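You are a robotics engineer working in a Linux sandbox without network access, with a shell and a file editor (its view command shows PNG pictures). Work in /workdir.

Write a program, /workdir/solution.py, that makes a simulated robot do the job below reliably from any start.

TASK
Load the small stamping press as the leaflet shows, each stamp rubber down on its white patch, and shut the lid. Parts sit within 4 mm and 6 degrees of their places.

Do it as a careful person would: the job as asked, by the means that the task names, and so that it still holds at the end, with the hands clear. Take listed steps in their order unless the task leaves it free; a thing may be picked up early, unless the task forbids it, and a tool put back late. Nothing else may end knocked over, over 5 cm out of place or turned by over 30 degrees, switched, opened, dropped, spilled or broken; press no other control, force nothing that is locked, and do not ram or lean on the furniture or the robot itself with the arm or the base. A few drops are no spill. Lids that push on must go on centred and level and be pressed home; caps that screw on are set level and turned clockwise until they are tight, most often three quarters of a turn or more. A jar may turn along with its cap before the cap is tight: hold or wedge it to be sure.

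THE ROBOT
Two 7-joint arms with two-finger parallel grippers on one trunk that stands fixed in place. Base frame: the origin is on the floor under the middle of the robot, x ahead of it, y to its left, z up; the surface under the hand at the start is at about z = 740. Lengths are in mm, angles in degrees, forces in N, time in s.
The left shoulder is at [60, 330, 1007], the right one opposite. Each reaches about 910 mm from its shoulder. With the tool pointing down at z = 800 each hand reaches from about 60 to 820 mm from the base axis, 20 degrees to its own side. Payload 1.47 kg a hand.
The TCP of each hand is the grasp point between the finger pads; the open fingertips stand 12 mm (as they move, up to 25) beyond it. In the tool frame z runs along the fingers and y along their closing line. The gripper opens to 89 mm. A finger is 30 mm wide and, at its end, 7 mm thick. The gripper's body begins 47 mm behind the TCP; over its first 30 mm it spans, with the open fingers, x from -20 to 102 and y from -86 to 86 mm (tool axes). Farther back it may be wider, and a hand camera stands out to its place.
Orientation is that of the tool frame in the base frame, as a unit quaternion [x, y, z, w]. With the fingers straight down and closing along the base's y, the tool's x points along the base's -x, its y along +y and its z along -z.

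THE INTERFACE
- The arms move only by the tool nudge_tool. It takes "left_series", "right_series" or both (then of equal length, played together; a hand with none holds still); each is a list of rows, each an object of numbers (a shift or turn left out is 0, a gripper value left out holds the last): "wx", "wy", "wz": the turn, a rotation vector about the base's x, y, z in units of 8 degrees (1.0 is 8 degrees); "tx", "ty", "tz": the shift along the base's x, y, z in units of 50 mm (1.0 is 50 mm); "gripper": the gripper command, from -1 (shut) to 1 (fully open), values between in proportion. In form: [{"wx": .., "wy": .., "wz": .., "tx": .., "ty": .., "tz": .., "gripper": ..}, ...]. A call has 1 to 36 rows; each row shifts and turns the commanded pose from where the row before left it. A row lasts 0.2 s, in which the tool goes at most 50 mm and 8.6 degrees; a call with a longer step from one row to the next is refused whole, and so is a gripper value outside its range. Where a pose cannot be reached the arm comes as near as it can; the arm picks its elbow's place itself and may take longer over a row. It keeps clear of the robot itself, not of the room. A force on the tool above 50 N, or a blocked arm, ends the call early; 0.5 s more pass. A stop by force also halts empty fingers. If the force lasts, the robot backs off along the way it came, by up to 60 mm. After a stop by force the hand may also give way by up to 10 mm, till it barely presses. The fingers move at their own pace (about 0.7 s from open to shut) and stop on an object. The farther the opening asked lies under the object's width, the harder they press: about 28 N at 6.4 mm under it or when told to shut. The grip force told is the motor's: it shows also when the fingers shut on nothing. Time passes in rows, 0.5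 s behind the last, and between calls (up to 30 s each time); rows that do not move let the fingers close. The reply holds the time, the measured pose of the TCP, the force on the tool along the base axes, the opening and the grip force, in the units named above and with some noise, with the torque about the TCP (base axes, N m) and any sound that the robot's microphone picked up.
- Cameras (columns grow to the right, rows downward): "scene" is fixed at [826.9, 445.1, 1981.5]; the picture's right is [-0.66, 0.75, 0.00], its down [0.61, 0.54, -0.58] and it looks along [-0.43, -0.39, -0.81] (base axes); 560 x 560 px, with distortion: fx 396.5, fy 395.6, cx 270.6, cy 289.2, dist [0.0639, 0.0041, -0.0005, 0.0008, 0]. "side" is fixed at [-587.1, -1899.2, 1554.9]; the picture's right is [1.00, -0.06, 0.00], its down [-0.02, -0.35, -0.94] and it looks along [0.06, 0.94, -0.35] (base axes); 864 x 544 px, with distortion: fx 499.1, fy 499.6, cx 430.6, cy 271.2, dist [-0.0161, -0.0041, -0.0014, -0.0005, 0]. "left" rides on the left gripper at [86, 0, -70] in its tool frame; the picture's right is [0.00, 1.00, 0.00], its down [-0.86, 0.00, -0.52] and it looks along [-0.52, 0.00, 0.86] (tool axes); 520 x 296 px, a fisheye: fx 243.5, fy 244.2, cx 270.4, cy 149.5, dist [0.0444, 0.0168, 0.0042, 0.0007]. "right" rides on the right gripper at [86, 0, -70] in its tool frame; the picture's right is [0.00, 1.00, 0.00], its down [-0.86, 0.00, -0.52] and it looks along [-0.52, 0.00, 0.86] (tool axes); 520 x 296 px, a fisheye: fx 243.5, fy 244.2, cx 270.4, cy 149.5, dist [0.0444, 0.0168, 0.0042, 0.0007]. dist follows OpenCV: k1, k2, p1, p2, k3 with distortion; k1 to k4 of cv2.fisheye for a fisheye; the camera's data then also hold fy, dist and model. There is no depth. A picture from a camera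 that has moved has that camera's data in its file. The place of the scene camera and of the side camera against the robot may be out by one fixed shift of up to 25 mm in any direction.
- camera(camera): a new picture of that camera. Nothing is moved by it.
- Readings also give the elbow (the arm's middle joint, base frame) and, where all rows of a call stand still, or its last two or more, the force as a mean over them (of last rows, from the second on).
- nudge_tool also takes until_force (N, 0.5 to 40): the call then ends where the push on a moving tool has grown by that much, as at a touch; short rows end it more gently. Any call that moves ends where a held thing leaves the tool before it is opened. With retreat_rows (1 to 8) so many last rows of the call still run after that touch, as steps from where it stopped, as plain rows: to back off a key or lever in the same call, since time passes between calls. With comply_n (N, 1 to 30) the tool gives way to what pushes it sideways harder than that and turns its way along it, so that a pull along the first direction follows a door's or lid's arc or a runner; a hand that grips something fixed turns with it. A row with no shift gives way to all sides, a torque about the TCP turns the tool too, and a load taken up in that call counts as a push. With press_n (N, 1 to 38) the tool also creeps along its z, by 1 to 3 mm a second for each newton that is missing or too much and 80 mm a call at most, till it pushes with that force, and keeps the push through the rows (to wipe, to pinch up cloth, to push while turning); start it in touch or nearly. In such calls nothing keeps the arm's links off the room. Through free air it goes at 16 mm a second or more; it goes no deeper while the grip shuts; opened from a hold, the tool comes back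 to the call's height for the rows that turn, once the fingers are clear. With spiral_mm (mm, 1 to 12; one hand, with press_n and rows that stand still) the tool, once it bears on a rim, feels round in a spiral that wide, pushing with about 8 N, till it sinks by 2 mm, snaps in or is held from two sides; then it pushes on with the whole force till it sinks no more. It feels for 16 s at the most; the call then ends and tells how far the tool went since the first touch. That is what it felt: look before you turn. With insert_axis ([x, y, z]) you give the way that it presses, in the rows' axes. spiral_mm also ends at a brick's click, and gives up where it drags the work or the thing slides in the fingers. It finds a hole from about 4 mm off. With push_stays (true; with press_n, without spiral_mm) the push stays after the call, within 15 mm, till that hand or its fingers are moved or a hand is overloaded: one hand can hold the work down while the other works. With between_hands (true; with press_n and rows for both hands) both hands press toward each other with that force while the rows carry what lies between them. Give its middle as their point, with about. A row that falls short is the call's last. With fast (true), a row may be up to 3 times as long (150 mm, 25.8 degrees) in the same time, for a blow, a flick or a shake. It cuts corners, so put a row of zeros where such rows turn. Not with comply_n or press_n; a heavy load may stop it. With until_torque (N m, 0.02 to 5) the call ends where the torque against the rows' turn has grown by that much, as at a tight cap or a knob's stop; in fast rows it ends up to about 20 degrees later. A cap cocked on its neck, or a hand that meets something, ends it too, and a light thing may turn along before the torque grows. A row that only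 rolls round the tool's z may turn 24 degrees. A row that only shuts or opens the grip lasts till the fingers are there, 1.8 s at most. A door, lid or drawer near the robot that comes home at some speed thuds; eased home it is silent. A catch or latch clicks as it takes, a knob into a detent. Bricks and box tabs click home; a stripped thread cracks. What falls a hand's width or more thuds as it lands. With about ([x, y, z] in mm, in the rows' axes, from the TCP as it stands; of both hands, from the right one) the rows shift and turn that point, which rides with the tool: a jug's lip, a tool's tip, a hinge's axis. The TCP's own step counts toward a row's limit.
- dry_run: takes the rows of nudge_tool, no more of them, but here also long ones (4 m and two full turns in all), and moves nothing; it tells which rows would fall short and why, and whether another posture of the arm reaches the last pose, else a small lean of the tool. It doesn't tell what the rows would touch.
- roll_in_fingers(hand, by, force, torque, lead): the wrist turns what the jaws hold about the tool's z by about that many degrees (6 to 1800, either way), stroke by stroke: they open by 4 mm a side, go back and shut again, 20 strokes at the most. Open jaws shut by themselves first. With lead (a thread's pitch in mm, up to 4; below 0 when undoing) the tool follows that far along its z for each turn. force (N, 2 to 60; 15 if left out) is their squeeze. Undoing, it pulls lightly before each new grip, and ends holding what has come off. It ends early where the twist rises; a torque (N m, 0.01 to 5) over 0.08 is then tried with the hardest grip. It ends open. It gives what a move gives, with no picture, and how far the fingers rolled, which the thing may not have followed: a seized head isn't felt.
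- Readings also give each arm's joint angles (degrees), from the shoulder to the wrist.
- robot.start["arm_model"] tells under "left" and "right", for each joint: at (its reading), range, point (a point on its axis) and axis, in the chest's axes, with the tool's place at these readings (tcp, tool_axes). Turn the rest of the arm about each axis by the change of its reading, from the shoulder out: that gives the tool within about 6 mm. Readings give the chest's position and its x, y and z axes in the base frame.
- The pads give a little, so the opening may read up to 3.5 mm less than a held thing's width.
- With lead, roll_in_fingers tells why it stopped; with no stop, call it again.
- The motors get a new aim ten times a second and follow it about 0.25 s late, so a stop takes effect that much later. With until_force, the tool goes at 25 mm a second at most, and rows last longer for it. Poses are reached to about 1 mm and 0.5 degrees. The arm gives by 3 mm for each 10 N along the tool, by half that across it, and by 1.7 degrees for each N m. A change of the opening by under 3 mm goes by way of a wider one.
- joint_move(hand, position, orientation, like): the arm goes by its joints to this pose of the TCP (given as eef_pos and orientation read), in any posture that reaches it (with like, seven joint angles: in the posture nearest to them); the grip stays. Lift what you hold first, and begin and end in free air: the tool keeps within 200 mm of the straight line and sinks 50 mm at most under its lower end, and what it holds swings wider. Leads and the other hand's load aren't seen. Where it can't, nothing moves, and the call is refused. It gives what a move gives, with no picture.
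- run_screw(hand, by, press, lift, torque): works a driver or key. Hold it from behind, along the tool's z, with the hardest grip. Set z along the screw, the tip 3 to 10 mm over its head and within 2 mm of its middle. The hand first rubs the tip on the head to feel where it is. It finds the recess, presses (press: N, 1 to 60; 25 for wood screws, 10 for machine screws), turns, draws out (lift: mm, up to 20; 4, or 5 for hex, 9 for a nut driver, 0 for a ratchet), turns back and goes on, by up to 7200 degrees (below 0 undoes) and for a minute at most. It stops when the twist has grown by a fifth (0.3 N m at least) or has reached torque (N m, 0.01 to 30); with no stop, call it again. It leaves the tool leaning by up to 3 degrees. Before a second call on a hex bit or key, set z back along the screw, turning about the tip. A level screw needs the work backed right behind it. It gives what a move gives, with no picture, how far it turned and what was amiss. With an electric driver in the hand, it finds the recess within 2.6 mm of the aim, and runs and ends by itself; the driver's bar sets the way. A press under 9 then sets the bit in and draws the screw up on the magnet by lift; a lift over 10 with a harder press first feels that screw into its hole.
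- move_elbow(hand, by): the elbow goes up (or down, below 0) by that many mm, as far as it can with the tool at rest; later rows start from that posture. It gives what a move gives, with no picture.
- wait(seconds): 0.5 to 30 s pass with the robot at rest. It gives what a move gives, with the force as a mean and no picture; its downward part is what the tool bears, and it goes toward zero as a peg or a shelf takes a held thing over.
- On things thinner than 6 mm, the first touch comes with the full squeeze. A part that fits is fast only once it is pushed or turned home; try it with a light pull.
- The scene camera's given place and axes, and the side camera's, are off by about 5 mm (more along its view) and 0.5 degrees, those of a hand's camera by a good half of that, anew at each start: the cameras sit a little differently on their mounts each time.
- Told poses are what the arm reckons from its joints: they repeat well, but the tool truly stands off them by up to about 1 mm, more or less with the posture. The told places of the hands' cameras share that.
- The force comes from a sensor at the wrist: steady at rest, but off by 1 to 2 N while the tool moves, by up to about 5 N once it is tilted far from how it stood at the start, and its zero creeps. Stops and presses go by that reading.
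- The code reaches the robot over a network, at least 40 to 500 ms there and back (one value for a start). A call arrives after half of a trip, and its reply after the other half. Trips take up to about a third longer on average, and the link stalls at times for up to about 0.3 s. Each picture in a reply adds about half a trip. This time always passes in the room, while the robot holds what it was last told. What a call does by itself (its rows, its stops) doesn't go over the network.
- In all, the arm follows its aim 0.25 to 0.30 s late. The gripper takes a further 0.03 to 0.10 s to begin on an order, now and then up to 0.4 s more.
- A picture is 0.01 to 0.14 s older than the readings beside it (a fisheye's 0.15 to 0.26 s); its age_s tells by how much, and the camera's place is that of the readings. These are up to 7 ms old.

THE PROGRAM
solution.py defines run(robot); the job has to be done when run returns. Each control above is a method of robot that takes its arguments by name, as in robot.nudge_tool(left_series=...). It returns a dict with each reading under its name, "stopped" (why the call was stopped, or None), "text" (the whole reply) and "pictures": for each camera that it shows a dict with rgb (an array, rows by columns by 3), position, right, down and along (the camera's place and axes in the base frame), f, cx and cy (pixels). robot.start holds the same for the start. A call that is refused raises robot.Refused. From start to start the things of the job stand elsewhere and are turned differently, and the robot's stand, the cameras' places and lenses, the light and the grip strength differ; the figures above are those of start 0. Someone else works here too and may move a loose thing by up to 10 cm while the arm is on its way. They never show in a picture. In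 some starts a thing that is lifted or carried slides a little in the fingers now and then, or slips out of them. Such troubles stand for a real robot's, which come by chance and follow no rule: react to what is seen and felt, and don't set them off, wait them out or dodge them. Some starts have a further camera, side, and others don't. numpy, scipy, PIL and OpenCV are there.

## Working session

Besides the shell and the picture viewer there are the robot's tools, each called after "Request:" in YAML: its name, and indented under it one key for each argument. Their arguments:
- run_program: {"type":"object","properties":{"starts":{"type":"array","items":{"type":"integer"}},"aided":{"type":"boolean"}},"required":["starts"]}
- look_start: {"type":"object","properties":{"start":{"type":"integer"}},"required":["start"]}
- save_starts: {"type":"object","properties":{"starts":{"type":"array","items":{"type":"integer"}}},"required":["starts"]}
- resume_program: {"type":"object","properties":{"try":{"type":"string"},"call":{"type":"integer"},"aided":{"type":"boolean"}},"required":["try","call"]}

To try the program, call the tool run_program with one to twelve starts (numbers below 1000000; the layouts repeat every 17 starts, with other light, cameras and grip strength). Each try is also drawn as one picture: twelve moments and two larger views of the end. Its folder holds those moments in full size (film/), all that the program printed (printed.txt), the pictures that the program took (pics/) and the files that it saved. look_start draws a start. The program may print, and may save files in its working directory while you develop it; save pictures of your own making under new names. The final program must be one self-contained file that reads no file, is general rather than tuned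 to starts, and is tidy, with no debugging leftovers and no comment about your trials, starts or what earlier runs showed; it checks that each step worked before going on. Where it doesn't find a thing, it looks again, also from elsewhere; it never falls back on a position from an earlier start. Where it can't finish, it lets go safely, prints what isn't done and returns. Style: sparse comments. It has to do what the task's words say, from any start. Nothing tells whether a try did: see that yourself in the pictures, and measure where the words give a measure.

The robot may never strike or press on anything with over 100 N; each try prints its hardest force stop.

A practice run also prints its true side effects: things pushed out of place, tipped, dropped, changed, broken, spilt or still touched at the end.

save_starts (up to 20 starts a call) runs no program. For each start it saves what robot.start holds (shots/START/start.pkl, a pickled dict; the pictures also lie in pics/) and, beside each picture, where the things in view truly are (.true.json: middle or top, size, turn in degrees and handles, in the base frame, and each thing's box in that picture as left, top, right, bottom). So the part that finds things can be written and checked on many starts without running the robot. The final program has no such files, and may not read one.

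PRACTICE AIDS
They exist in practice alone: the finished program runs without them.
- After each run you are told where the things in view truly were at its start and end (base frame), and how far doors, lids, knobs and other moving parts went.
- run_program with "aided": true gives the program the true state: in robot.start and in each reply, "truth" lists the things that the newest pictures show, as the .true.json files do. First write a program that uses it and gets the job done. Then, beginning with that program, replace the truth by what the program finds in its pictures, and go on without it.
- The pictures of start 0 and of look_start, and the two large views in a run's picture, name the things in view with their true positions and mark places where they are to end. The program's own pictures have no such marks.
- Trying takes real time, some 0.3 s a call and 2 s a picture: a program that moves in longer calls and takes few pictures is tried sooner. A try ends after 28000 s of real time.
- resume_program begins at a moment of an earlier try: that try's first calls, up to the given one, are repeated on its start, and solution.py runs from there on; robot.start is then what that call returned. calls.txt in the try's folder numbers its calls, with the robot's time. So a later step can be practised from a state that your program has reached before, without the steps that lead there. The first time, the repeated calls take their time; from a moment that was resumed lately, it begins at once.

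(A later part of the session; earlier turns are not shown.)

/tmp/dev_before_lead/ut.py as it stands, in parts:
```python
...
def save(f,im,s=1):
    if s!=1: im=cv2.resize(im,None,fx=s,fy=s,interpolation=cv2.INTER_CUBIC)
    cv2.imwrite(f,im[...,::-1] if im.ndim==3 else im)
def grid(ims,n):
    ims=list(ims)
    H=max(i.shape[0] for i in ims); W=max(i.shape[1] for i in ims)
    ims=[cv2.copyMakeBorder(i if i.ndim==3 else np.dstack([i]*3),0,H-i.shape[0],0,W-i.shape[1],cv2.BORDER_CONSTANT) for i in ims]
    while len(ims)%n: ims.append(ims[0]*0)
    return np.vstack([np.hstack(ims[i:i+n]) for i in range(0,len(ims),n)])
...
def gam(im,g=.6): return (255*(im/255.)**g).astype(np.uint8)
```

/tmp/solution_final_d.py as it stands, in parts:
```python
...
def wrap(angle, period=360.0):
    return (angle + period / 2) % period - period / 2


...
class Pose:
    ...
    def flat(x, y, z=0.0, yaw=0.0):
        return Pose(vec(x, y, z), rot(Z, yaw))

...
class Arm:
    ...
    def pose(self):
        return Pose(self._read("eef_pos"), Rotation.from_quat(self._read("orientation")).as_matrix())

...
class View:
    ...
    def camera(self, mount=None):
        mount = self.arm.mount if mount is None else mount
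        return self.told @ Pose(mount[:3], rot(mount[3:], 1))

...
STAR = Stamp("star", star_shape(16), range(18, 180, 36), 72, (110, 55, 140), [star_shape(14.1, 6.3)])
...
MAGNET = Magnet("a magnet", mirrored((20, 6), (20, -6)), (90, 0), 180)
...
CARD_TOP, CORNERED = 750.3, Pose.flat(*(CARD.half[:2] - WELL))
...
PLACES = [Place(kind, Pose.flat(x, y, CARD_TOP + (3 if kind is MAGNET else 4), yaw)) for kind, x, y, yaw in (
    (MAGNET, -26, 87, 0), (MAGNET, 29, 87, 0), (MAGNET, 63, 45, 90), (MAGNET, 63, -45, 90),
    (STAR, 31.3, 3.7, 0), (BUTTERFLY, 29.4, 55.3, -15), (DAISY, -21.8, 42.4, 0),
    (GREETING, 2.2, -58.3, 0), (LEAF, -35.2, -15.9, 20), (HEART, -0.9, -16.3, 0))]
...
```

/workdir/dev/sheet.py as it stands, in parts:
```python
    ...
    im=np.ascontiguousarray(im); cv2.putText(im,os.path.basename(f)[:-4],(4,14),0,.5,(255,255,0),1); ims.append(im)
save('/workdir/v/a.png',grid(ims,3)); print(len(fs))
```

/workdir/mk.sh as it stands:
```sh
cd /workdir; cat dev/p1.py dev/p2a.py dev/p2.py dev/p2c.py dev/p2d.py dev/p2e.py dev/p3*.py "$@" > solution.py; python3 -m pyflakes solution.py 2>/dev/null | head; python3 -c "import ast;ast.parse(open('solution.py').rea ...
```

```bash
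cd /workdir && sh mk.sh dev/x3.py && python3 - <<'E'
import sys; sys.path.insert(0,'dev')
from ut import *
ims=[]
for n in '209r 247l 332r 367r 421r 504r 547l 765l 863l 990r 1433r 2479r'.split():
    n=n.replace('l','_left').replace('r','_right') if n[-1] in 'lr' else n
    im=np.ascontiguousarray(gam(cv2.imread(f'runs/105_start1127/pics/{n}.png')[...,::-1],.7)); cv2.putText(im,n,(4,14),0,.5,(255,255,0),1); ims.append(im)
save('/workdir/v/a.png',grid(ims,3))
E
```

```text
(no output)
```

View /workdir/v/a.png

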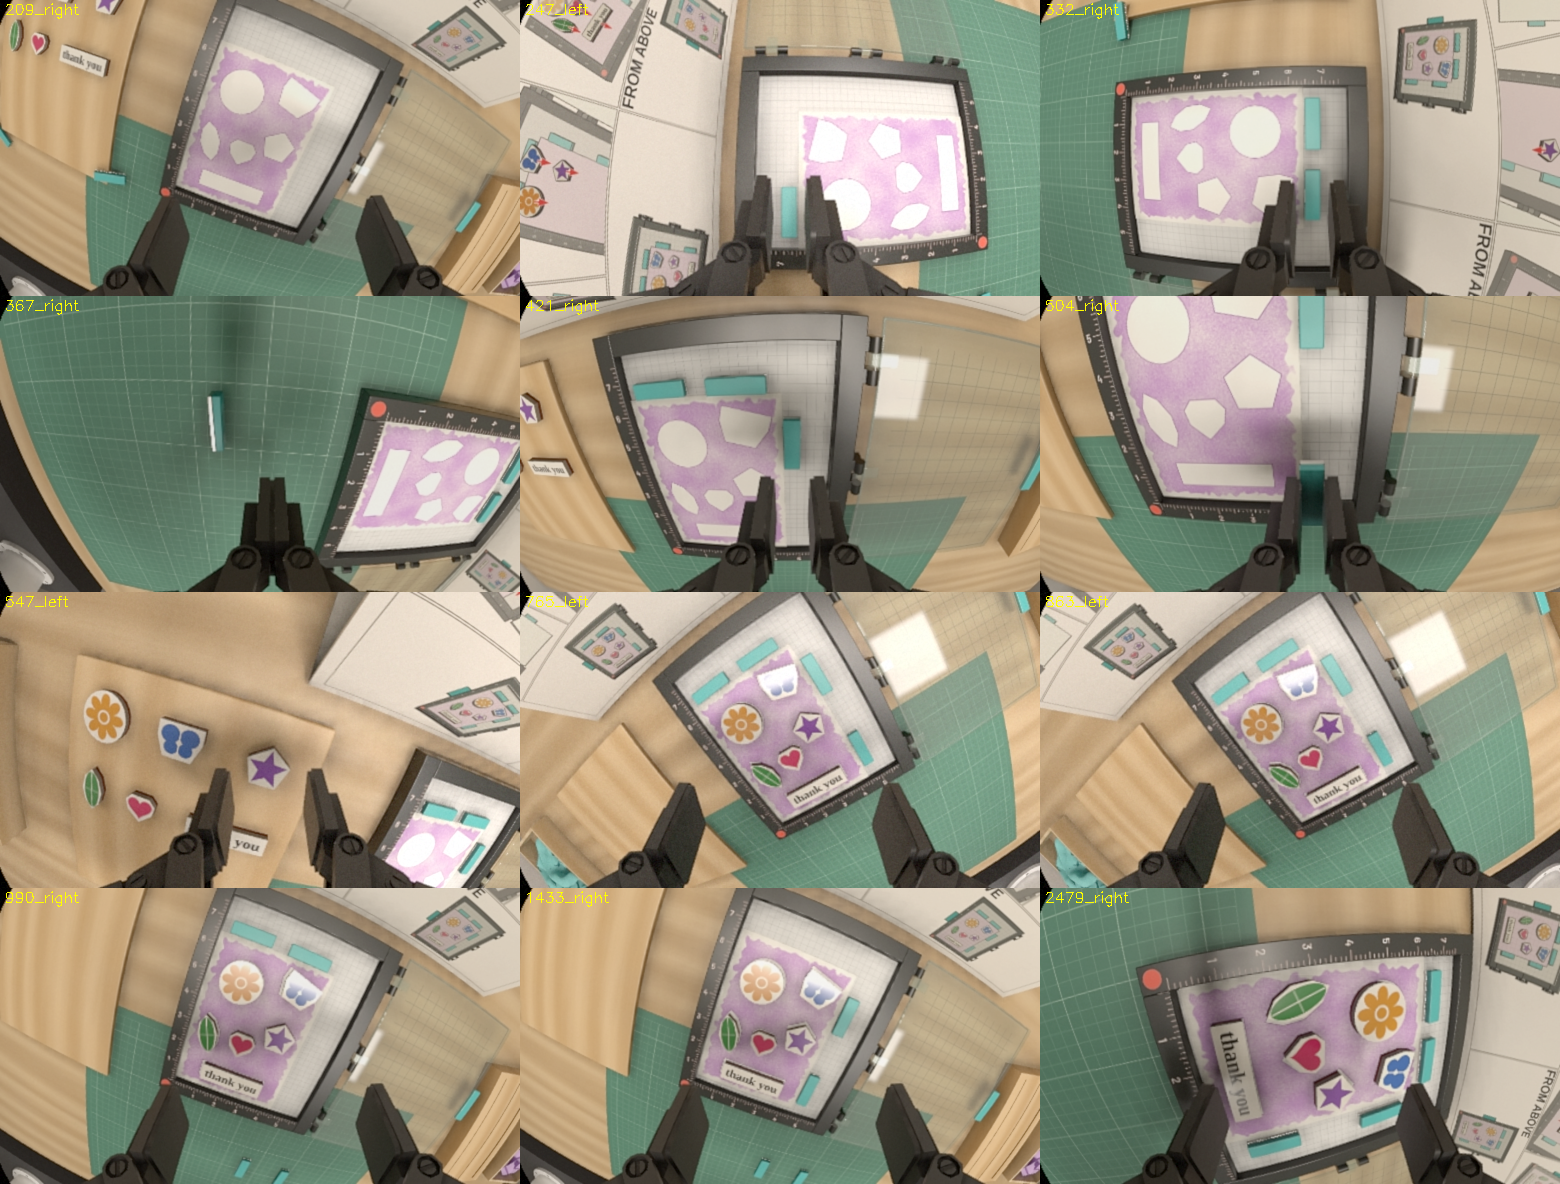

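Request:
run_program:
  starts: [1127]
  aided: true

```text
start 1127: the program ran to its end; ended at 1357 s after 901 calls; force stops 0; side effects: none; picture: runs/106_start1127/film.png
truly, at the start (base frame, mm): small stamping press middle [678.0, -73.0, 749.0], turned -90.0 degrees; daisy rubber stamp middle [745.0, 262.0, 752.0], turned 90.0 degrees; butterfly rubber stamp middle [745.0, 198.0, 752.0], turned 90.0 degrees; star rubber stamp middle [746.0, 134.0, 752.0], turned 90.0 degrees; leaf rubber stamp middle [678.0, 270.0, 752.0], turned 90.0 degrees; heart rubber stamp middle [677.0, 222.0, 752.0], turned 90.0 degrees; greeting rubber stamp middle [678.0, 148.0, 752.0], turned 90.0 degrees; teal magnet middle [707.0, 355.0, 744.0], turned -148.0 degrees; teal magnet middle [523.0, 306.0, 744.0], turned -122.0 degrees; teal magnet middle [800.0, 170.0, 746.0], turned -96.0 degrees; teal magnet middle [552.0, 90.0, 751.0], turned 95.0 degrees; lilac card panel middle [639.0, -412.0, 803.0], turned -78.0 degrees; magnetic grid sheet middle [648.0, -451.0, 820.0], turned -78.0 degrees; thick foam pad middle [657.0, -490.0, 820.0], turned 102.0 degrees; stamp board middle [660.0, 200.0, 744.0], turned -90.0 degrees; small press lid middle [678.0, -262.0, 760.0], turned to 178.0 degrees (shut 0.0, open 178.0)
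truly, at the end (base frame, mm): small stamping press middle [678.0, -72.0, 749.0], turned -89.0 degrees; daisy rubber stamp middle [701.0, -28.0, 754.0], turned 90.0 degrees; butterfly rubber stamp middle [714.0, -82.0, 754.0], turned 75.0 degrees; star rubber stamp middle [666.0, -82.0, 754.0], turned 90.0 degrees; leaf rubber stamp middle [643.0, -16.0, 754.0], turned 111.0 degrees; heart rubber stamp middle [643.0, -51.0, 754.0], turned 91.0 degrees; greeting rubber stamp middle [602.0, -55.0, 754.0], turned 90.0 degrees; teal magnet middle [748.0, -23.0, 753.0], turned 91.0 degrees; teal magnet middle [749.0, -77.0, 753.0], turned 90.0 degrees; teal magnet middle [612.0, -115.0, 753.0], turned 1.0 degrees; teal magnet middle [705.0, -114.0, 753.0], turned -180.0 degrees; lilac card panel middle [660.0, -51.0, 750.0], turned -89.0 degrees; magnetic grid sheet middle [678.0, -68.0, 749.0], turned -89.0 degrees; thick foam pad middle [678.0, -69.0, 746.0], turned -89.0 degrees; small press lid middle [678.0, -68.0, 761.0], turned to -0.2 degrees (shut 0.0, open 178.0); press leaflet middle [905.0, -85.0, 873.0], turned -90.0 degrees
truly, parts that move: small press lid turns from 0 (shut) to 178 (open) degrees: 178 at the start, -0.2 to 178 on the way, -0.2 at the end
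The press is loaded and shut.
fo0.5 gr0.5 li0.4 te1.8 te2.5 te1.1 te3.7 st0.7 bu3.0 da0.9 gr1.4 le0.5 he1.0 lid[-0.2] 405miss 670miss 796lost 800miss 926lost 929miss
```

```bash
cd /workdir && python3 - <<'E'
import glob,os
C=[l.split() for l in open('runs/105_start1127/calls.txt')]
cams=[int(c[0]) for c in C if c[3]=='camera']
P=sorted([os.path.basename(f)[:-4] for f in glob.glob('runs/105_start1127/pics/*.png') if not os.path.basename(f).startswith('000')],key=lambda n:int(n.split('_')[0]))
print(len(cams),len(P))
print({p:c for p,c in zip(P,cams) if int(p.split('_')[0]) in (518,521,541,765,805,824,863,918,990)})
E
cat > dev/x_probe2.py <<'E'

def run(robot):
    T={}
    for t in robot.camera(camera='scene').get('truth') or []: 'size' in t and T.setdefault((t['name'],tuple(t['centre'])),t)
    T=list(T.values()); pr=[t for t in T if 'stamping press' in t['name']]
    P=Pose.flat(*pr[0]['centre'][:2],0,pr[0]['yaw'])@Pose.flat(-3.5,0)
    print('P',pr[0]['centre'],pr[0]['yaw'])
    for n,goal,sym in [('foam',Pose.flat(0,0,746),180),('grid',Pose.flat(0,0,749),180),('lilac',CORNERED+Z*750,360)]+[('teal' if pl.kind is MAGNET else pl.kind.name.split()[1],CORNERED@pl.pose@Pose.flat(0,1.53*(pl.kind is STAR),0,180),180 if pl.kind is MAGNET else 360) for pl in PLACES]:
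        g=P@goal; c=[t for t in T if n in t['name']]
        if c:
            t=min(c,key=lambda t:np.linalg.norm(g.p-t['centre'])); d=P.R.T@(t['centre']-g.p)
            print(n[:4],d.round(1),round(wrap(t['yaw']-g.yaw,sym)),'t',t['tilt'],end='; ')
E
sh mk.sh dev/x_probe2.py
```

```text
423 423
{'518_right': 470, '521_right': 473, '541_right': 493, '765_left': 710, '805_left': 750, '824_left': 768, '863_left': 806, '918_left': 860, '990_right': 931}
```

Request:
resume_program:
  try: "105_start1127"
  call: 473
  aided: true

```text
start 1127: the program ran to its end; ended at 749 s after 1 calls; force stops 0; side effects: none; picture: runs/107_start1127/film.png
truly, at the start (base frame, mm): small stamping press middle [678.0, -73.0, 749.0], turned -90.0 degrees; daisy rubber stamp middle [745.0, 262.0, 752.0], turned 90.0 degrees; butterfly rubber stamp middle [745.0, 198.0, 752.0], turned 90.0 degrees; star rubber stamp middle [746.0, 134.0, 752.0], turned 90.0 degrees; leaf rubber stamp middle [678.0, 270.0, 752.0], turned 90.0 degrees; heart rubber stamp middle [677.0, 222.0, 752.0], turned 90.0 degrees; greeting rubber stamp middle [678.0, 148.0, 752.0], turned 90.0 degrees; teal magnet middle [707.0, 355.0, 744.0], turned -148.0 degrees; teal magnet middle [523.0, 306.0, 744.0], turned -122.0 degrees; teal magnet middle [800.0, 170.0, 746.0], turned -96.0 degrees; teal magnet middle [552.0, 90.0, 751.0], turned 95.0 degrees; lilac card panel middle [639.0, -412.0, 803.0], turned -78.0 degrees; magnetic grid sheet middle [648.0, -451.0, 820.0], turned -78.0 degrees; thick foam pad middle [657.0, -490.0, 820.0], turned 102.0 degrees; stamp board middle [660.0, 200.0, 744.0], turned -90.0 degrees; small press lid middle [678.0, -262.0, 760.0],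 turned to 178.0 degrees (shut 0.0, open 178.0)
truly, at the end (base frame, mm): small stamping press middle [678.0, -73.0, 749.0], turned -90.0 degrees; daisy rubber stamp middle [745.0, 262.0, 752.0], turned 90.0 degrees; butterfly rubber stamp middle [745.0, 198.0, 752.0], turned 90.0 degrees; star rubber stamp middle [746.0, 134.0, 752.0], turned 90.0 degrees; leaf rubber stamp middle [678.0, 270.0, 752.0], turned 90.0 degrees; heart rubber stamp middle [677.0, 222.0, 752.0], turned 90.0 degrees; greeting rubber stamp middle [678.0, 148.0, 752.0], turned 90.0 degrees; teal magnet middle [749.0, -24.0, 753.0], turned 91.0 degrees; teal magnet middle [749.0, -79.0, 753.0], turned 90.0 degrees; teal magnet middle [617.0, -116.0, 753.0], turned -180.0 degrees; teal magnet middle [705.0, -115.0, 753.0], turned 0.0 degrees; lilac card panel middle [661.0, -51.0, 750.0], turned -90.0 degrees; magnetic grid sheet middle [678.0, -69.0, 749.0], turned -90.0 degrees; thick foam pad middle [678.0, -69.0, 746.0], turned -90.0 degrees; small press lid middle [678.0, -262.0, 760.0], turned to 178.0 degrees (shut 0.0, open 178.0); stamp board middle [660.0, 200.0, 744.0], turned -90.0 degrees
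truly, parts that move: small press lid turns from 0 (shut) to 178 (open) degrees: 178 at the start, 178 to 178 on the way, 178 at the end
P [678.0, -73.0, 749.0] -90.0
foam [-0.5  0.   0. ] 0 t 0; grid [-0.5  0.   0. ] 0 t 0; lila [-0.5  1.   0. ] 0 t 0; teal [-1.5  2.  -0.3] 1 t 1; teal [-1.5  2.  -0.3] 0 t 0; teal [ 0.5 -0.  -0.3] 0 t 0; teal [ 1.5  2.  -0.3] 0 t 0; star [-216.8   80.8   -2.3] 0 t 180; butt [-278.9   29.7   -2.3] 15 t 180; dais [-291.7   42.6   -2.3] 0 t 180; gree [-201.7   76.3   -2.3] 0 t 180; leaf [-286.3   33.9   -2.3] -20 t 180; hear [-272.6   33.3   -2.3] 0 t 180;
```

Request:
resume_program:
  try: "105_start1127"
  call: 710
  aided: true

```text
start 1127: the program ran to its end; ended at 1065 s after 1 calls; force stops 0; side effects: none; picture: runs/108_start1127/film.png
truly, at the start (base frame, mm): small stamping press middle [678.0, -73.0, 749.0], turned -90.0 degrees; daisy rubber stamp middle [745.0, 262.0, 752.0], turned 90.0 degrees; butterfly rubber stamp middle [745.0, 198.0, 752.0], turned 90.0 degrees; star rubber stamp middle [746.0, 134.0, 752.0], turned 90.0 degrees; leaf rubber stamp middle [678.0, 270.0, 752.0], turned 90.0 degrees; heart rubber stamp middle [677.0, 222.0, 752.0], turned 90.0 degrees; greeting rubber stamp middle [678.0, 148.0, 752.0], turned 90.0 degrees; teal magnet middle [707.0, 355.0, 744.0], turned -148.0 degrees; teal magnet middle [523.0, 306.0, 744.0], turned -122.0 degrees; teal magnet middle [800.0, 170.0, 746.0], turned -96.0 degrees; teal magnet middle [552.0, 90.0, 751.0], turned 95.0 degrees; lilac card panel middle [639.0, -412.0, 803.0], turned -78.0 degrees; magnetic grid sheet middle [648.0, -451.0, 820.0], turned -78.0 degrees; thick foam pad middle [657.0, -490.0,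 820.0], turned 102.0 degrees; stamp board middle [660.0, 200.0, 744.0], turned -90.0 degrees; small press lid middle [678.0, -262.0, 760.0], turned to 178.0 degrees (shut 0.0, open 178.0)
truly, at the end (base frame, mm): small stamping press middle [678.0, -73.0, 749.0], turned -90.0 degrees; daisy rubber stamp middle [704.0, -29.0, 754.0], turned 91.0 degrees; butterfly rubber stamp middle [716.0, -82.0, 754.0], turned 75.0 degrees; star rubber stamp middle [667.0, -83.0, 754.0], turned 90.0 degrees; leaf rubber stamp middle [644.0, -18.0, 754.0], turned 111.0 degrees; heart rubber stamp middle [645.0, -49.0, 754.0], turned 86.0 degrees; greeting rubber stamp middle [603.0, -54.0, 754.0], turned 90.0 degrees; teal magnet middle [749.0, -24.0, 753.0], turned 91.0 degrees; teal magnet middle [749.0, -79.0, 753.0], turned 90.0 degrees; teal magnet middle [617.0, -116.0, 753.0], turned -180.0 degrees; teal magnet middle [705.0, -115.0, 753.0], turned 0.0 degrees; lilac card panel middle [661.0, -52.0, 750.0], turned -90.0 degrees; magnetic grid sheet middle [678.0, -69.0, 749.0], turned -90.0 degrees; press leaflet middle [905.0, -85.0, 873.0], turned -90.0 degrees; small press lid middle [678.0, -262.0, 760.0], turned to 178.0 degrees (shut 0.0, open 178.0); stamp board middle [660.0, 200.0, 744.0], turned -90.0 degrees
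truly, parts that move: small press lid turns from 0 (shut) to 178 (open) degrees: 178 at the start, 178 to 178 on the way, 178 at the end
P [678.0, -73.0, 749.0] -90.0
grid [-0.5  0.   0. ] 0 t 0; lila [0.5 1.  0. ] 0 t 0; teal [-1.5  2.  -0.3] 1 t 1; teal [-1.5  2.  -0.3] 0 t 0; teal [ 0.5 -0.  -0.3] 0 t 0; teal [ 1.5  2.  -0.3] 0 t 0; star [ 0.2  1.8 -0.3] 0 t 180; butt [ 1.1  0.7 -0.3] 0 t 180; dais [-0.7  1.6 -0.3] 1 t 180; gree [ 0.3  1.3 -0.3] 0 t 180; leaf [ 1.7 -0.1 -0.3] 1 t 180; hear [-1.6  1.3 -0.3] -4 t 180;
```

```bash
cd /workdir && ls dev && cat dev/p3c.py
```

```text
base.py
drift.py
drift2.py
e1.py
e2.py
e3.py
e4.py
e5.py
e6.py
e7.py
e8.py
e9.py
ed.py
errs.py
final_v1.py
finstat.py
h.py
j2.py
judge.py
lay.py
lint.py
magstat.py
off.py
p1.py
p2.py
p2a.py
p2c.py
p2d.py
p2e.py
p3.py
p3b.py
p3c.py
r0.py
r_drag.py
r_rel.py
r_x.py
sheet.py
t_bias.py
t_cal.py
t_card.py
t_close.py
t_drift.py
t_fallen.py
t_held.py
t_hover.py
t_hover2.py
t_moved.py
t_pick.py
t_plan.py
t_rand.py
t_spot.py
ut.py
x1.py
x2.py
x3.py
x_drop.py
x_err.py
x_force.py
x_lid.py
x_mag.py
x_mag2.py
x_probe.py
x_probe2.py
x_rim.py
x_seat.py


# ---------------------------------------------------------------- the magnets and stamps

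class Parts:
    def __init__(self, bench, lid):
        self.bench, self.lid = bench, lid
        self.known, self.placed, self.mistaken, self.last_seen = [], bench.placed, [], {}
        for view in bench.overview:
            if view.arm is bench.left:
                self.spot(view, view.onto(view.centre, TABLE), 320)
        self.board = np.median([part.pose.p for part in self.known if part.kind is not MAGNET] or [np.zeros(3)], 0)
        pointed = [part for part in self.known if part.kind in (HEART, BUTTERFLY)]
        if pointed:
            self.last_seen = dict.fromkeys(KINDS, [max(pointed, key=lambda p: p.score).pose])
        for part in self.known:
            part.pose = self.as_before(part.kind, part.pose)
        TRACE("known", bench.left, [(p.kind.name[2:7], round(p.score, 2), *p.pose.p[:2].round().tolist()) for p in self.known])

    # what lies where

    def as_before(self, kind, pose):
        """Of the poses that look the same, the one that keeps a stamp's top side."""
        return kind.like(pose, min(self.last_seen.get(kind, [pose]), key=lambda seen: seen.gap(pose)[0]))

    def loose(self, kind=None):
        return [part for part in self.known if part not in self.placed.values() and kind in (None, part.kind)]

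    def goal(self, place):
        """A magnet keeps a little off the card, so as not to land on its edge."""
        aside = np.abs(place.pose.R[:, 1]) * 1.6 * (place.kind is MAGNET)
        return self.bench.press @ self.bench.card.toward(CORNERED, 0.5) @ (place.pose + aside)

    def in_well(self, point):
        return (np.abs(self.bench.press.inv @ point)[:2] < FRAME).all()

    def overlap(self, part):
        """How far the part reaches over the card's edge."""
        card = Box(self.bench.press @ self.bench.card + Z * CARD_TOP, (*CARD.half[:2], 20))
        return -card.distance(part.corners()).min()

    def from_lid(self, points):
        return np.min([Column(box.corners()).beside(points) for box in self.bench.lid_boxes(OPEN)], 0)

    def covered(self, part, margin=2.0):
        return not part.on_lid and self.from_lid(part.corners()).min() < margin

    def columns(self, without=None):
        """What the fingers have to keep clear of."""
        press = self.bench.press
        boxes = [Box(press @ Pose.flat(*(side * (FRAME + WELL) / 2), RIM - 8), (*np.where(side, 8, FRAME), 8))
                 for side in np.r_[np.eye(2), -np.eye(2)]]
        boxes += [self.bench.room["tray"], *(self.bench.lid_boxes(OPEN) if self.bench.lid_angle == OPEN else ())]
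        return [Column(thing.corners()) for thing in boxes + self.known if thing and thing is not without]

    def look_alike(self, kind, points):
        """Whether the points meet the leaflet's pictures, the napkins or the lid's teal tab."""
        tab = self.bench.lid_boxes(self.bench.lid_angle)[1] if kind is MAGNET else None
        boxes = self.bench.room["leaflet"], self.bench.room["tray"], tab
        return any(box.distance(points).min() < 2 for box in boxes if box)

    def spot(self, view, near, radius):
        """Notes the missing parts that the view shows."""
        near = np.r_[near[:2], TABLE + 8]
        for kind in dict.fromkeys(place.kind for place in PLACES if place not in self.placed):
            for score, pose in kind.spot(view, near, radius)[:10]:
                if self.look_alike(kind, np.linspace(pose.p + 4 * Z, view.camera().p, 150)):
                    continue
                if any(k is kind and np.linalg.norm(pose.p - p) < 12 for k, p in self.mistaken):
                    continue
                rivals = [part for part in self.known if part.pose.gap(pose)[0] < 16]
                if all(score > part.score for part in rivals):
                    self.known = [part for part in self.known if part not in rivals]
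                    self.known.append(Part(kind, self.as_before(kind, pose), score))
        for kind in KINDS:
            for part in sorted(self.loose(kind), key=lambda p: -p.score)[6 if kind is MAGNET else 2:]:
                self.known.remove(part)

    def look_around(self, point, turn=180):
        view = self.bench.look_over(point, turn, 260)
        if view is not None:
            self.spot(view, point, 230)
            TRACE("around", view.arm, point[:2], [(p.kind.name[2:7], round(p.score, 2), *p.pose.p[:2].round().tolist()) for p in self.loose() if p.score < 1])

    def close_views(self, part, turn):
        """Two pictures from either side of the part."""
        point, options = part.pose.p, []
        for rank, arm in enumerate(self.bench.arms_for(point)):
            for lean, flip in itertools.product((0, 20, 35), (0, 180)):
                if not options or min(option[0] for option in options) > 2 * rank + lean / 20:
                    R = outward(arm, point, lean) @ rot(Z, part.pose.yaw + turn + flip) @ DOWN
                    tools = [Pose(point + R @ vec(-22, side, -75), R) for side in (-45, 45)]
                    tools = [tool + Z * max(0, RIM + 14 - (tool @ finger_points(89))[:, 2].min()) for tool in tools]
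                    plan = arm.plan(tools, 89)
                    if plan:
                        options.append((plan[0] + 2 * rank + lean / 20, arm, plan[1], tools))
        if not options:
            return None
        _, arm, q, tools = min(options, key=lambda option: option[0])
        arm.travel(tools[0], q)
        first = arm.look()
        arm.follow(tools[1])
        return [first, arm.look()]

    def inspect(self, part):
        """Measures the part and its neighbours from close by; forgets what is not there."""
        for turn in (0, 50, -70):
            views, tray = self.close_views(part, turn), self.bench.room["tray"]
            if views and self.in_well(part.pose.p):
                self.bench.track_press(views[1])
            if views and tray and tray.distance(part.pose.p) < 50:
                self.bench.room["tray"] = fit_tray(views, [tray.pose])
            found = views and locate(views, part.kind, part.pose, 30)
            TRACE("inspect", views and views[0].arm, part.kind.name, found and (found[0].p, round(found[0].yaw), found[0].R[2], round(found[1], 2)))
            if found:
                break
        if not found or self.look_alike(part.kind, found[0].p) or any(
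                other.pose.gap(found[0])[0] < 6 for other in self.placed.values() if other is not part):
            self.known.remove(part)
            return False
        part.blocked = part.blocked if part.pose.gap(found[0])[0] < 5 else ()
        part.pose, part.score = levelled(found[0]), 1.0
        for other in self.loose():
            if other is not part and other.score < 1 and other.pose.gap(part.pose)[0] < 65:
                found = locate(views, other.kind, other.pose, 15)
                if found and found[0].gap(part.pose)[0] > 6:
                    other.pose, other.score = levelled(found[0]), 1.0
                elif other.score < 0.7:
                    self.known.remove(other)
        return True

    def find(self, place):
        """A loose part for that place, freshly measured; of those in the well, the nearest."""
        def promise(part):
            away = part.pose.gap(self.goal(place))[0] if self.in_well(part.pose.p) else np.inf
            return part.score >= 0.65, not self.covered(part, 20), -away, part.score

        kind, rounds = place.kind, [self.bench.press.p]
        rounds += [vec(x, y, 0) for x, y in ((620, 220), (580, 430), (420, 280), (720, 60), (430, 20))]
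        spots, self.mistaken = [*rounds, "lid", vec(740, 380, 0), vec(560, -220, 0), "again", *rounds], []
        for step in range(40):
            if self.loose(kind):
                part = max(self.loose(kind), key=promise)
                likely = part.score > 0.65
                if self.inspect(part):
                    return part
                self.mistaken.append((kind, part.pose.p))
                if likely:
                    self.look_around(part.pose.p)
            elif not spots:
                break
            elif not isinstance(spot := spots.pop(0), str):
                self.look_around(spot, 180 if step % 2 else 110)
            elif spot == "lid":
                self.uncover()
            else:
                self.mistaken = []
        raise Trouble(f"{kind.name} is not to be found")

    @cached_property
    def bare(self):
        """The edge of the stamps' board hardly shows, so all around the stamps is left out."""
        points = plane((530, 150), (250, 350), 5, TABLE)
        off_board = np.linalg.norm(points - self.board, axis=-1) > 240
        return points[off_board & np.any([plain(view, points) for view in self.bench.overview], 0)]

    def clearings(self, near):
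        """Free spots of the bench, the nearest first."""
        room = [Column(box.corners()) for box in self.bench.room.values() if box] + self.columns()
        gaps = [column.beside(self.bare) for column in room] + [self.from_lid(self.bare) - 10]
        spots = self.bare[np.min(gaps, 0) > 50]
        spots = spots[np.argsort(np.linalg.norm((spots - near)[:, :2], axis=1))]
        for _ in range(14):
            if len(spots):
                yield spots[0]
                spots = spots[np.linalg.norm(spots - spots[0], axis=1) > 70]

    # moving one part

    def plan(self, part, goals, grips=None):
        """The handiest way to bring the part to one of the goals, or None. The fingers swing wide as they let go."""
        columns, options, best = self.columns(part), [], (np.inf, None)
        around = [column for column in columns if not part.on_lid or column.top > part.pose.p[2] + 4]
        for grip in grips or part.grips():
            fingers, take = finger_points(grip.width + 5), part.pose @ grip.tool
            spare = min([9] + [column.distance(take @ fingers) for column in around])
            risk = 15 * part.risk(take @ fingers)
            for goal in goals if spare > -0.5 else ():
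                gap, swing = (min([9] + [column.distance(goal @ grip.tool @ points) for column in columns])
                              for points in (fingers, finger_points(grip.width + 14)))
                if gap > 0:
                    cost = (grip.cost + risk + max(0, 5 - spare) / 2 + max(0, 2 - gap) + max(0, 1 - swing)
                            + abs(part.pose.gap(goal)[1]) / 360)
                    opening = grip.width + 5 + np.clip(2 * spare - 3, 0, 0 if part.blocked else 4)
                    options.append((cost, grip, goal, opening))
        for cost, grip, goal, opening in sorted(options, key=lambda option: option[0]):
            if cost > best[0] - 0.3:
                break
            take, put, height = part.pose @ grip.tool, goal @ grip.tool, self.carry_height(part.pose.p, goal.p)
            for rank, arm in enumerate(self.bench.arms_for(part.pose.p)):
                plan = arm.plan([take + Z * 40, take, *carried(take, put, grip, height), put, put + Z * 45], opening)
                if plan and cost + plan[0] + rank < best[0]:
                    best = cost + plan[0] + rank, Move(arm, plan[1], grip, goal, opening, height)
        return best[1]

    def carry_height(self, start, end):
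        """As low as the way allows."""
        tall = [box for box in self.bench.room.values() if box and box.top > LID_TOP + 6]
        for height in (max(783, start[2] + 15), 835):
            way = np.linspace(np.r_[start[:2], height], np.r_[end[:2], height], 30)
            if all(d.min() >= min(42, d[0] - 2, d[-1] - 2) for d in (box.distance(way) for box in tall)):
                return height
        return 900

    @staticmethod
    def refit(view, part):
        """The part's pose in one picture, or None if it is not about where it was."""
        pose, share = fit_marks([view], part.pose, part.kind.marks, (4, 4, 0, 0, 0, 4), (5, 3, 2))
        TRACE("refit", view.arm, part.kind.name, share, *part.pose.gap(pose))
        return pose if share > 0.5 else None

    def pick(self, part, move):
        """Returns the tool's pose at the grip."""
        arm, grip, take = move.arm, move.grip, part.pose @ move.grip.tool
        arm.grip(move.opening)
        arm.travel(take + Z * 40, move.q)
        view = arm.look()
        with_press = self.in_well(part.pose.p) and self.bench.track_press(view)
        pose = self.refit(view, part)
        part.doubted = not part.doubted and (pose is None or part.pose.gap(pose)[0] > 3.5)
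        if part.doubted:
            raise Miss(f"{part.kind.name} is no longer there")
        if with_press and pose:
            take = pose @ grip.tool
        arm.follow(take + Z * 20, speed=60)
        arm.trim(take + Z * 20)
        if arm.follow(take + Z * 9, speed=12, guard=2) or arm.touch(-Z * 18, speed=5) is not None:
            floor = arm.pose.p[2] + part.kind.tip_gap - take.p[2]
        else:
            floor = 0.0
        TRACE("down", arm, floor, grip.width, move.opening, grip.cost)
        if floor < 4.5:
            take += Z * min(max(floor, -1.5), floor / 2 + 1)
            arm.follow(take, speed=15)
            if -4.5 < arm.grip(0) - grip.width < 2.5:
                arm.loaded = True
                TRACE("held", arm)
                return take
            arm.grip(move.opening)
        part.blocked += (take @ finger_points(move.opening),)
        arm.follow(arm.aim + Z * 45, speed=60)
        raise Miss(f"the fingers got no hold of {part.kind.name}")

    def hold_check(self, part, move, stop):
        """A part that is gone may have fallen anywhere on the way."""
        arm = move.arm
        if stop or arm.opening < move.grip.width - 5:
            TRACE("lost", arm, stop)
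            last = arm.pose @ move.grip.tool.inv
            self.last_seen[part.kind] = [part.pose.toward(last, share) for share in np.linspace(0, 1, 9)]
            part.pose, arm.loaded = Pose.flat(*last.p[:2], TABLE + 8, last.yaw), arm.opening >= move.grip.width - 5
            arm.let_go()
            raise Miss(f"{part.kind.name} slipped from the fingers")

    def release(self, arm):
        """Lets go from a little higher where the fingers' swing then passes over a neighbour."""
        swung = arm.pose @ finger_points(round(arm.opening) + 18)
        others = [Column(other.corners()) for other in self.placed.values()]
        rise = next((up for up in range(6) if all(other.distance(swung + Z * up) > 0.5 for other in others)), 0)
        TRACE("release", arm, rise)
        if rise:
            arm.follow(arm.aim + Z * rise, speed=20)
        arm.grip(arm.opening + 5)
        arm.loaded = False
        arm.follow(arm.aim + Z * 12, speed=20)
        arm.follow(arm.aim + Z * 38, speed=100)

    def set_down(self, part, move, put, unsure):
        """Lets the part go where it touches down. Returns False, still holding it, if it touches much too early.
        A magnet is let go just over the grid sheet: it jolts all the sheets if it snaps on while it is held."""
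        arm = move.arm
        if arm.follow(put + Z * unsure, speed=15, guard=2) and arm.opening > move.grip.width - 5:
            return False
        if part.kind is MAGNET and self.in_well(put.p):
            arm.trim(put + Z * unsure, 0.3)
        else:
            for force in (1.5, 2.5, 3.5):
                arm.touch(Z * (put.p[2] - 5 - arm.aim.p[2]), speed=3, force=force)
                if arm.pose.p[2] < put.p[2] + 1.2:
                    break
        TRACE("put", arm, arm.pose.p - put.p, arm.force)
        self.hold_check(part, move, None)
        part.pose, part.blocked = Pose(arm.pose.p, put.R) @ move.grip.tool.inv, ()
        self.last_seen[part.kind] = [part.pose]
        self.release(arm)
        return True

    def shift(self, part, move):
        """Within the well, one picture places both the part and the press, so that its errors cancel."""
        arm, grip, in_press = move.arm, move.grip, self.in_well(move.goal.p)
        relative, brought = self.bench.press.inv @ move.goal, not self.in_well(part.pose.p)
        take, put = self.pick(part, move), move.goal @ grip.tool
        lifted, hover = carried(take, put, grip, move.height)
        self.hold_check(part, move, arm.follow(take + Z * 8, speed=20, guard=15))
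        self.hold_check(part, move, arm.follow(lifted, hover, speed=120))
        free = True
        if in_press:
            if brought:
                free = self.bench.track_press(arm.look()) and move.goal.gap(self.bench.press @ relative)[0] < 15
            TRACE("hover", arm, free)
            put = self.bench.press @ relative @ grip.tool
        if free:
            self.hold_check(part, move, arm.follow(put + Z * 20, speed=40))
            arm.trim(put + Z * 20)
            if self.set_down(part, move, put, 6 if in_press else 14):
                part.pose.p[2] = move.goal.p[2] if in_press else part.pose.p[2]
                return
        self.hold_check(part, move, arm.follow(hover, lifted, speed=120))
        if not self.set_down(part, move, take, 6):
            arm.let_go()
        self.bench.see_press()
        raise Miss(f"the place for {part.kind.name} was not free")

    # moving parts out of awkward places

    def set_aside(self, part, near, suits=lambda moved: True):
        for spot in self.clearings(near):
            lying = rot(Z, part.pose.yaw) @ rot(X, 90 * np.sign(part.pose.R[2, 1]) * part.on_side)
            goals = [Pose(spot + Z * (6 if part.on_side else 4), rot(Z, turn) @ lying) for turn in (0, 90, -90)]
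            move = self.plan(part, goals, part.grips(by_the_end=True))
            if move and suits(move.goal):
                self.shift(part, move)
                return True
        return False

    def topple(self, part):
        """Tips a magnet that lies on its side so far that it falls flat when let go."""
        side = np.sign(part.pose.R[2, 1])
        for spot in self.clearings(part.pose.p):
            goals = [Pose(spot + Z * 7.5, rot(Z, yaw) @ rot(X, side * 35)) for yaw in range(0, 360, 45)]
            move = not part.blocked and self.plan(part, goals, [part.grip(90 + 90 * side, 0, -10)])
            if move:
                self.shift(part, move)
                part.pose = Pose.flat(*part.pose.p[:2], part.pose.p[2] - 3.5, part.pose.yaw)
                return True
        return self.set_aside(part, vec(480, 250, 0))

    def drag(self, part):
        """Draws a magnet that cannot be gripped nearer and away from what hems it in."""
        def freedom(shift):
            corners = part.corners() + shift
            gaps = [box.distance(corners).min() for box in self.bench.room.values() if box]
            gaps += [column.beside(corners).min() for column in self.columns(part)]
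            return min(60, *gaps) - np.linalg.norm(corners[0] - self.bench.arms_for(corners[0])[0].chain.shoulder) / 2

        shift, press = max((rot(Z, turn) @ X * 35 for turn in range(0, 360, 30)), key=freedom), self.bench.press
        self.bench.slide(press.inv @ part.pose.p, part.corners()[:, 2].max(), press.R.T @ shift)
        part.pose += shift

    def uncover(self):
        """Moves away what lies under the open lid."""
        hidden = [part.pose.p for part in self.loose() if self.covered(part, 30)]
        point = np.mean(hidden or [self.bench.lid_boxes(OPEN)[1].pose.p], 0)
        with suppress(Miss), self.lid.raised(point):
            self.mistaken = []
            self.look_around(point)
            self.look_around(self.bench.lid_frame(OPEN) @ (0.75 * TAB), 150)
            for _ in range(10):
                hidden = [part for part in self.loose() if self.covered(part, 30)]
                if not hidden:
                    break
                part = max(hidden, key=lambda p: (-len(p.blocked), p.score))
                with suppress(Miss):
                    if self.inspect(part) and self.covered(part, 30) and not self.set_aside(part, part.pose.p):
                        self.known.remove(part)
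                        self.mistaken.append((part.kind, part.pose.p))

    # the places

    def sits(self, part, place, within):
        """Measured both from the card and from the press. The card is placed less surely once stamps cover it."""
        goals = [self.bench.press @ card @ place.pose for card in (self.bench.card, CORNERED)]
        distance, turn = np.abs([goal.gap(part.kind.like(part.pose, goal)) for goal in goals]).max(0)
        overlap = self.overlap(part) if part.kind is MAGNET else 0
        TRACE("sits", None, part.kind.name, distance, turn, part.pose.p[2] - place.pose.p[2], overlap)
        return (distance < within and turn < 1.5 * within and overlap < (1.8 if len(self.placed) > 4 else 0.1)
                and not part.tilted and abs(part.pose.p[2] - place.pose.p[2]) < 3)

    def check(self, view, part, place, within):
        """Looks from close by unless the one picture leaves room to spare.
        A magnet is left alone if it may be, as it takes the grid sheet along when it is lifted."""
        within = 3.6 if part.kind is MAGNET else within
        pose = self.refit(view, part)
        part.pose = pose or part.pose
        if pose and self.sits(part, place, within - 0.6):
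            return True
        return self.inspect(part) and self.sits(part, place, within)

    def review(self, within):
        """Strikes off the parts that are out of place. The card is put right first, as long as it is bare."""
        if any(place.kind is not MAGNET for place in self.placed):
            view = self.bench.see_card()
        else:
            view = self.bench.corner_card(2.2 if len(self.placed) == 4 else 1.2)
        for place, part in list(self.placed.items()):
            if not self.check(view, part, place, within):
                del self.placed[place]

    def fill(self, place):
        """Magnets that lie amiss in the well are taken out, and all is looked over before one is set again.
        The next aim makes up for a part of the miss along the card's edge."""
        shaken, lead = False, 0.0
        for attempt in range(14):
            try:
                if shaken and not any(self.in_well(magnet.pose.p) for magnet in self.loose(MAGNET)):
                    shaken = False
                    self.review(3.4)
                part = self.find(place)
                turns = (0, 180) if place.kind is MAGNET else (0,)
                goals = [self.goal(place) @ Pose.flat(lead, 0, 0, turn) for turn in turns]
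                if part.kind is MAGNET and self.in_well(part.pose.p):
                    shaken = True
                    if self.relay(part, goals):
                        continue
                awkward = self.covered(part) or part.on_side or part.tilted or part.blocked
                move = not awkward and self.plan(part, goals)
                if move:
                    self.shift(part, move)
                    view = move.arm.look()
                    self.bench.track_press(view)
                    if self.check(view, part, place, min(2.7 + 0.15 * attempt, 3.3)):
                        self.placed[place] = part
                        return
                    miss = self.goal(place).inv @ part.pose.p
                    if part.kind is MAGNET and np.linalg.norm(miss) < 5:
                        lead = np.clip(lead - 0.6 * miss[0], -2, 2)
                        TRACE("lead", None, lead)
                elif not self.covered(part) and (self.topple(part) if part.on_side else self.relay(part, goals)):
                    continue
                elif self.covered(part, 30):
                    self.uncover()
                elif part.kind is MAGNET:
                    self.drag(part)
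            except Miss:
                TRACE("miss", None, str(sys.exc_info()[1]))
                continue
        raise Trouble(f"{place.kind.name} cannot be brought to its place")

    def relay(self, part, goals):
        """Puts the part where it can be gripped anew, perhaps by the other hand."""
        def suits(pose):
            known, self.known = self.known, [other for other in self.known if other is not part]
            move, self.known = self.plan(Part(part.kind, pose), goals), known
            return move is not None

        return self.set_aside(part, vec(460, (part.pose.p[1] + goals[0].p[1]) / 2, 0), suits)

    def load(self, places):
        for within in (3.0, 3.2, 3.4, 3.6, 3.7):
            for place in places:
                if place not in self.placed:
                    self.fill(place)
            self.review(within)
            if len(self.placed) == len(places):
                return
        raise Trouble("the parts do not stay in their places")


def run(robot):
    bench = Bench(robot)
    lid = Lid(bench)
    steps = ["opening the lid", "foam pad", "grid sheet", "card", "magnets", "stamps", "shutting the lid"]
    TRACE("start", bench)
    try:
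        bench.survey()
        sheets = Sheets(bench)
        lid.turn_to(OPEN)
        steps.pop(0)
        for sheet in (PAD, GRID, CARD):
            sheets.load(sheet)
            steps.pop(0)
        parts = Parts(bench, lid)
        parts.load(PLACES[:4])
        steps.pop(0)
        parts.load(PLACES)
        steps.pop(0)
        lid.turn_to(0.0)
        print("The press is loaded and shut.")
    except (Trouble, robot.Refused) as trouble:
        print(f"Not done: {', '.join(steps)} ({trouble}).")
    for arm in (bench.left, bench.right):
        with suppress(Trouble, robot.Refused):
            arm.let_go()
```

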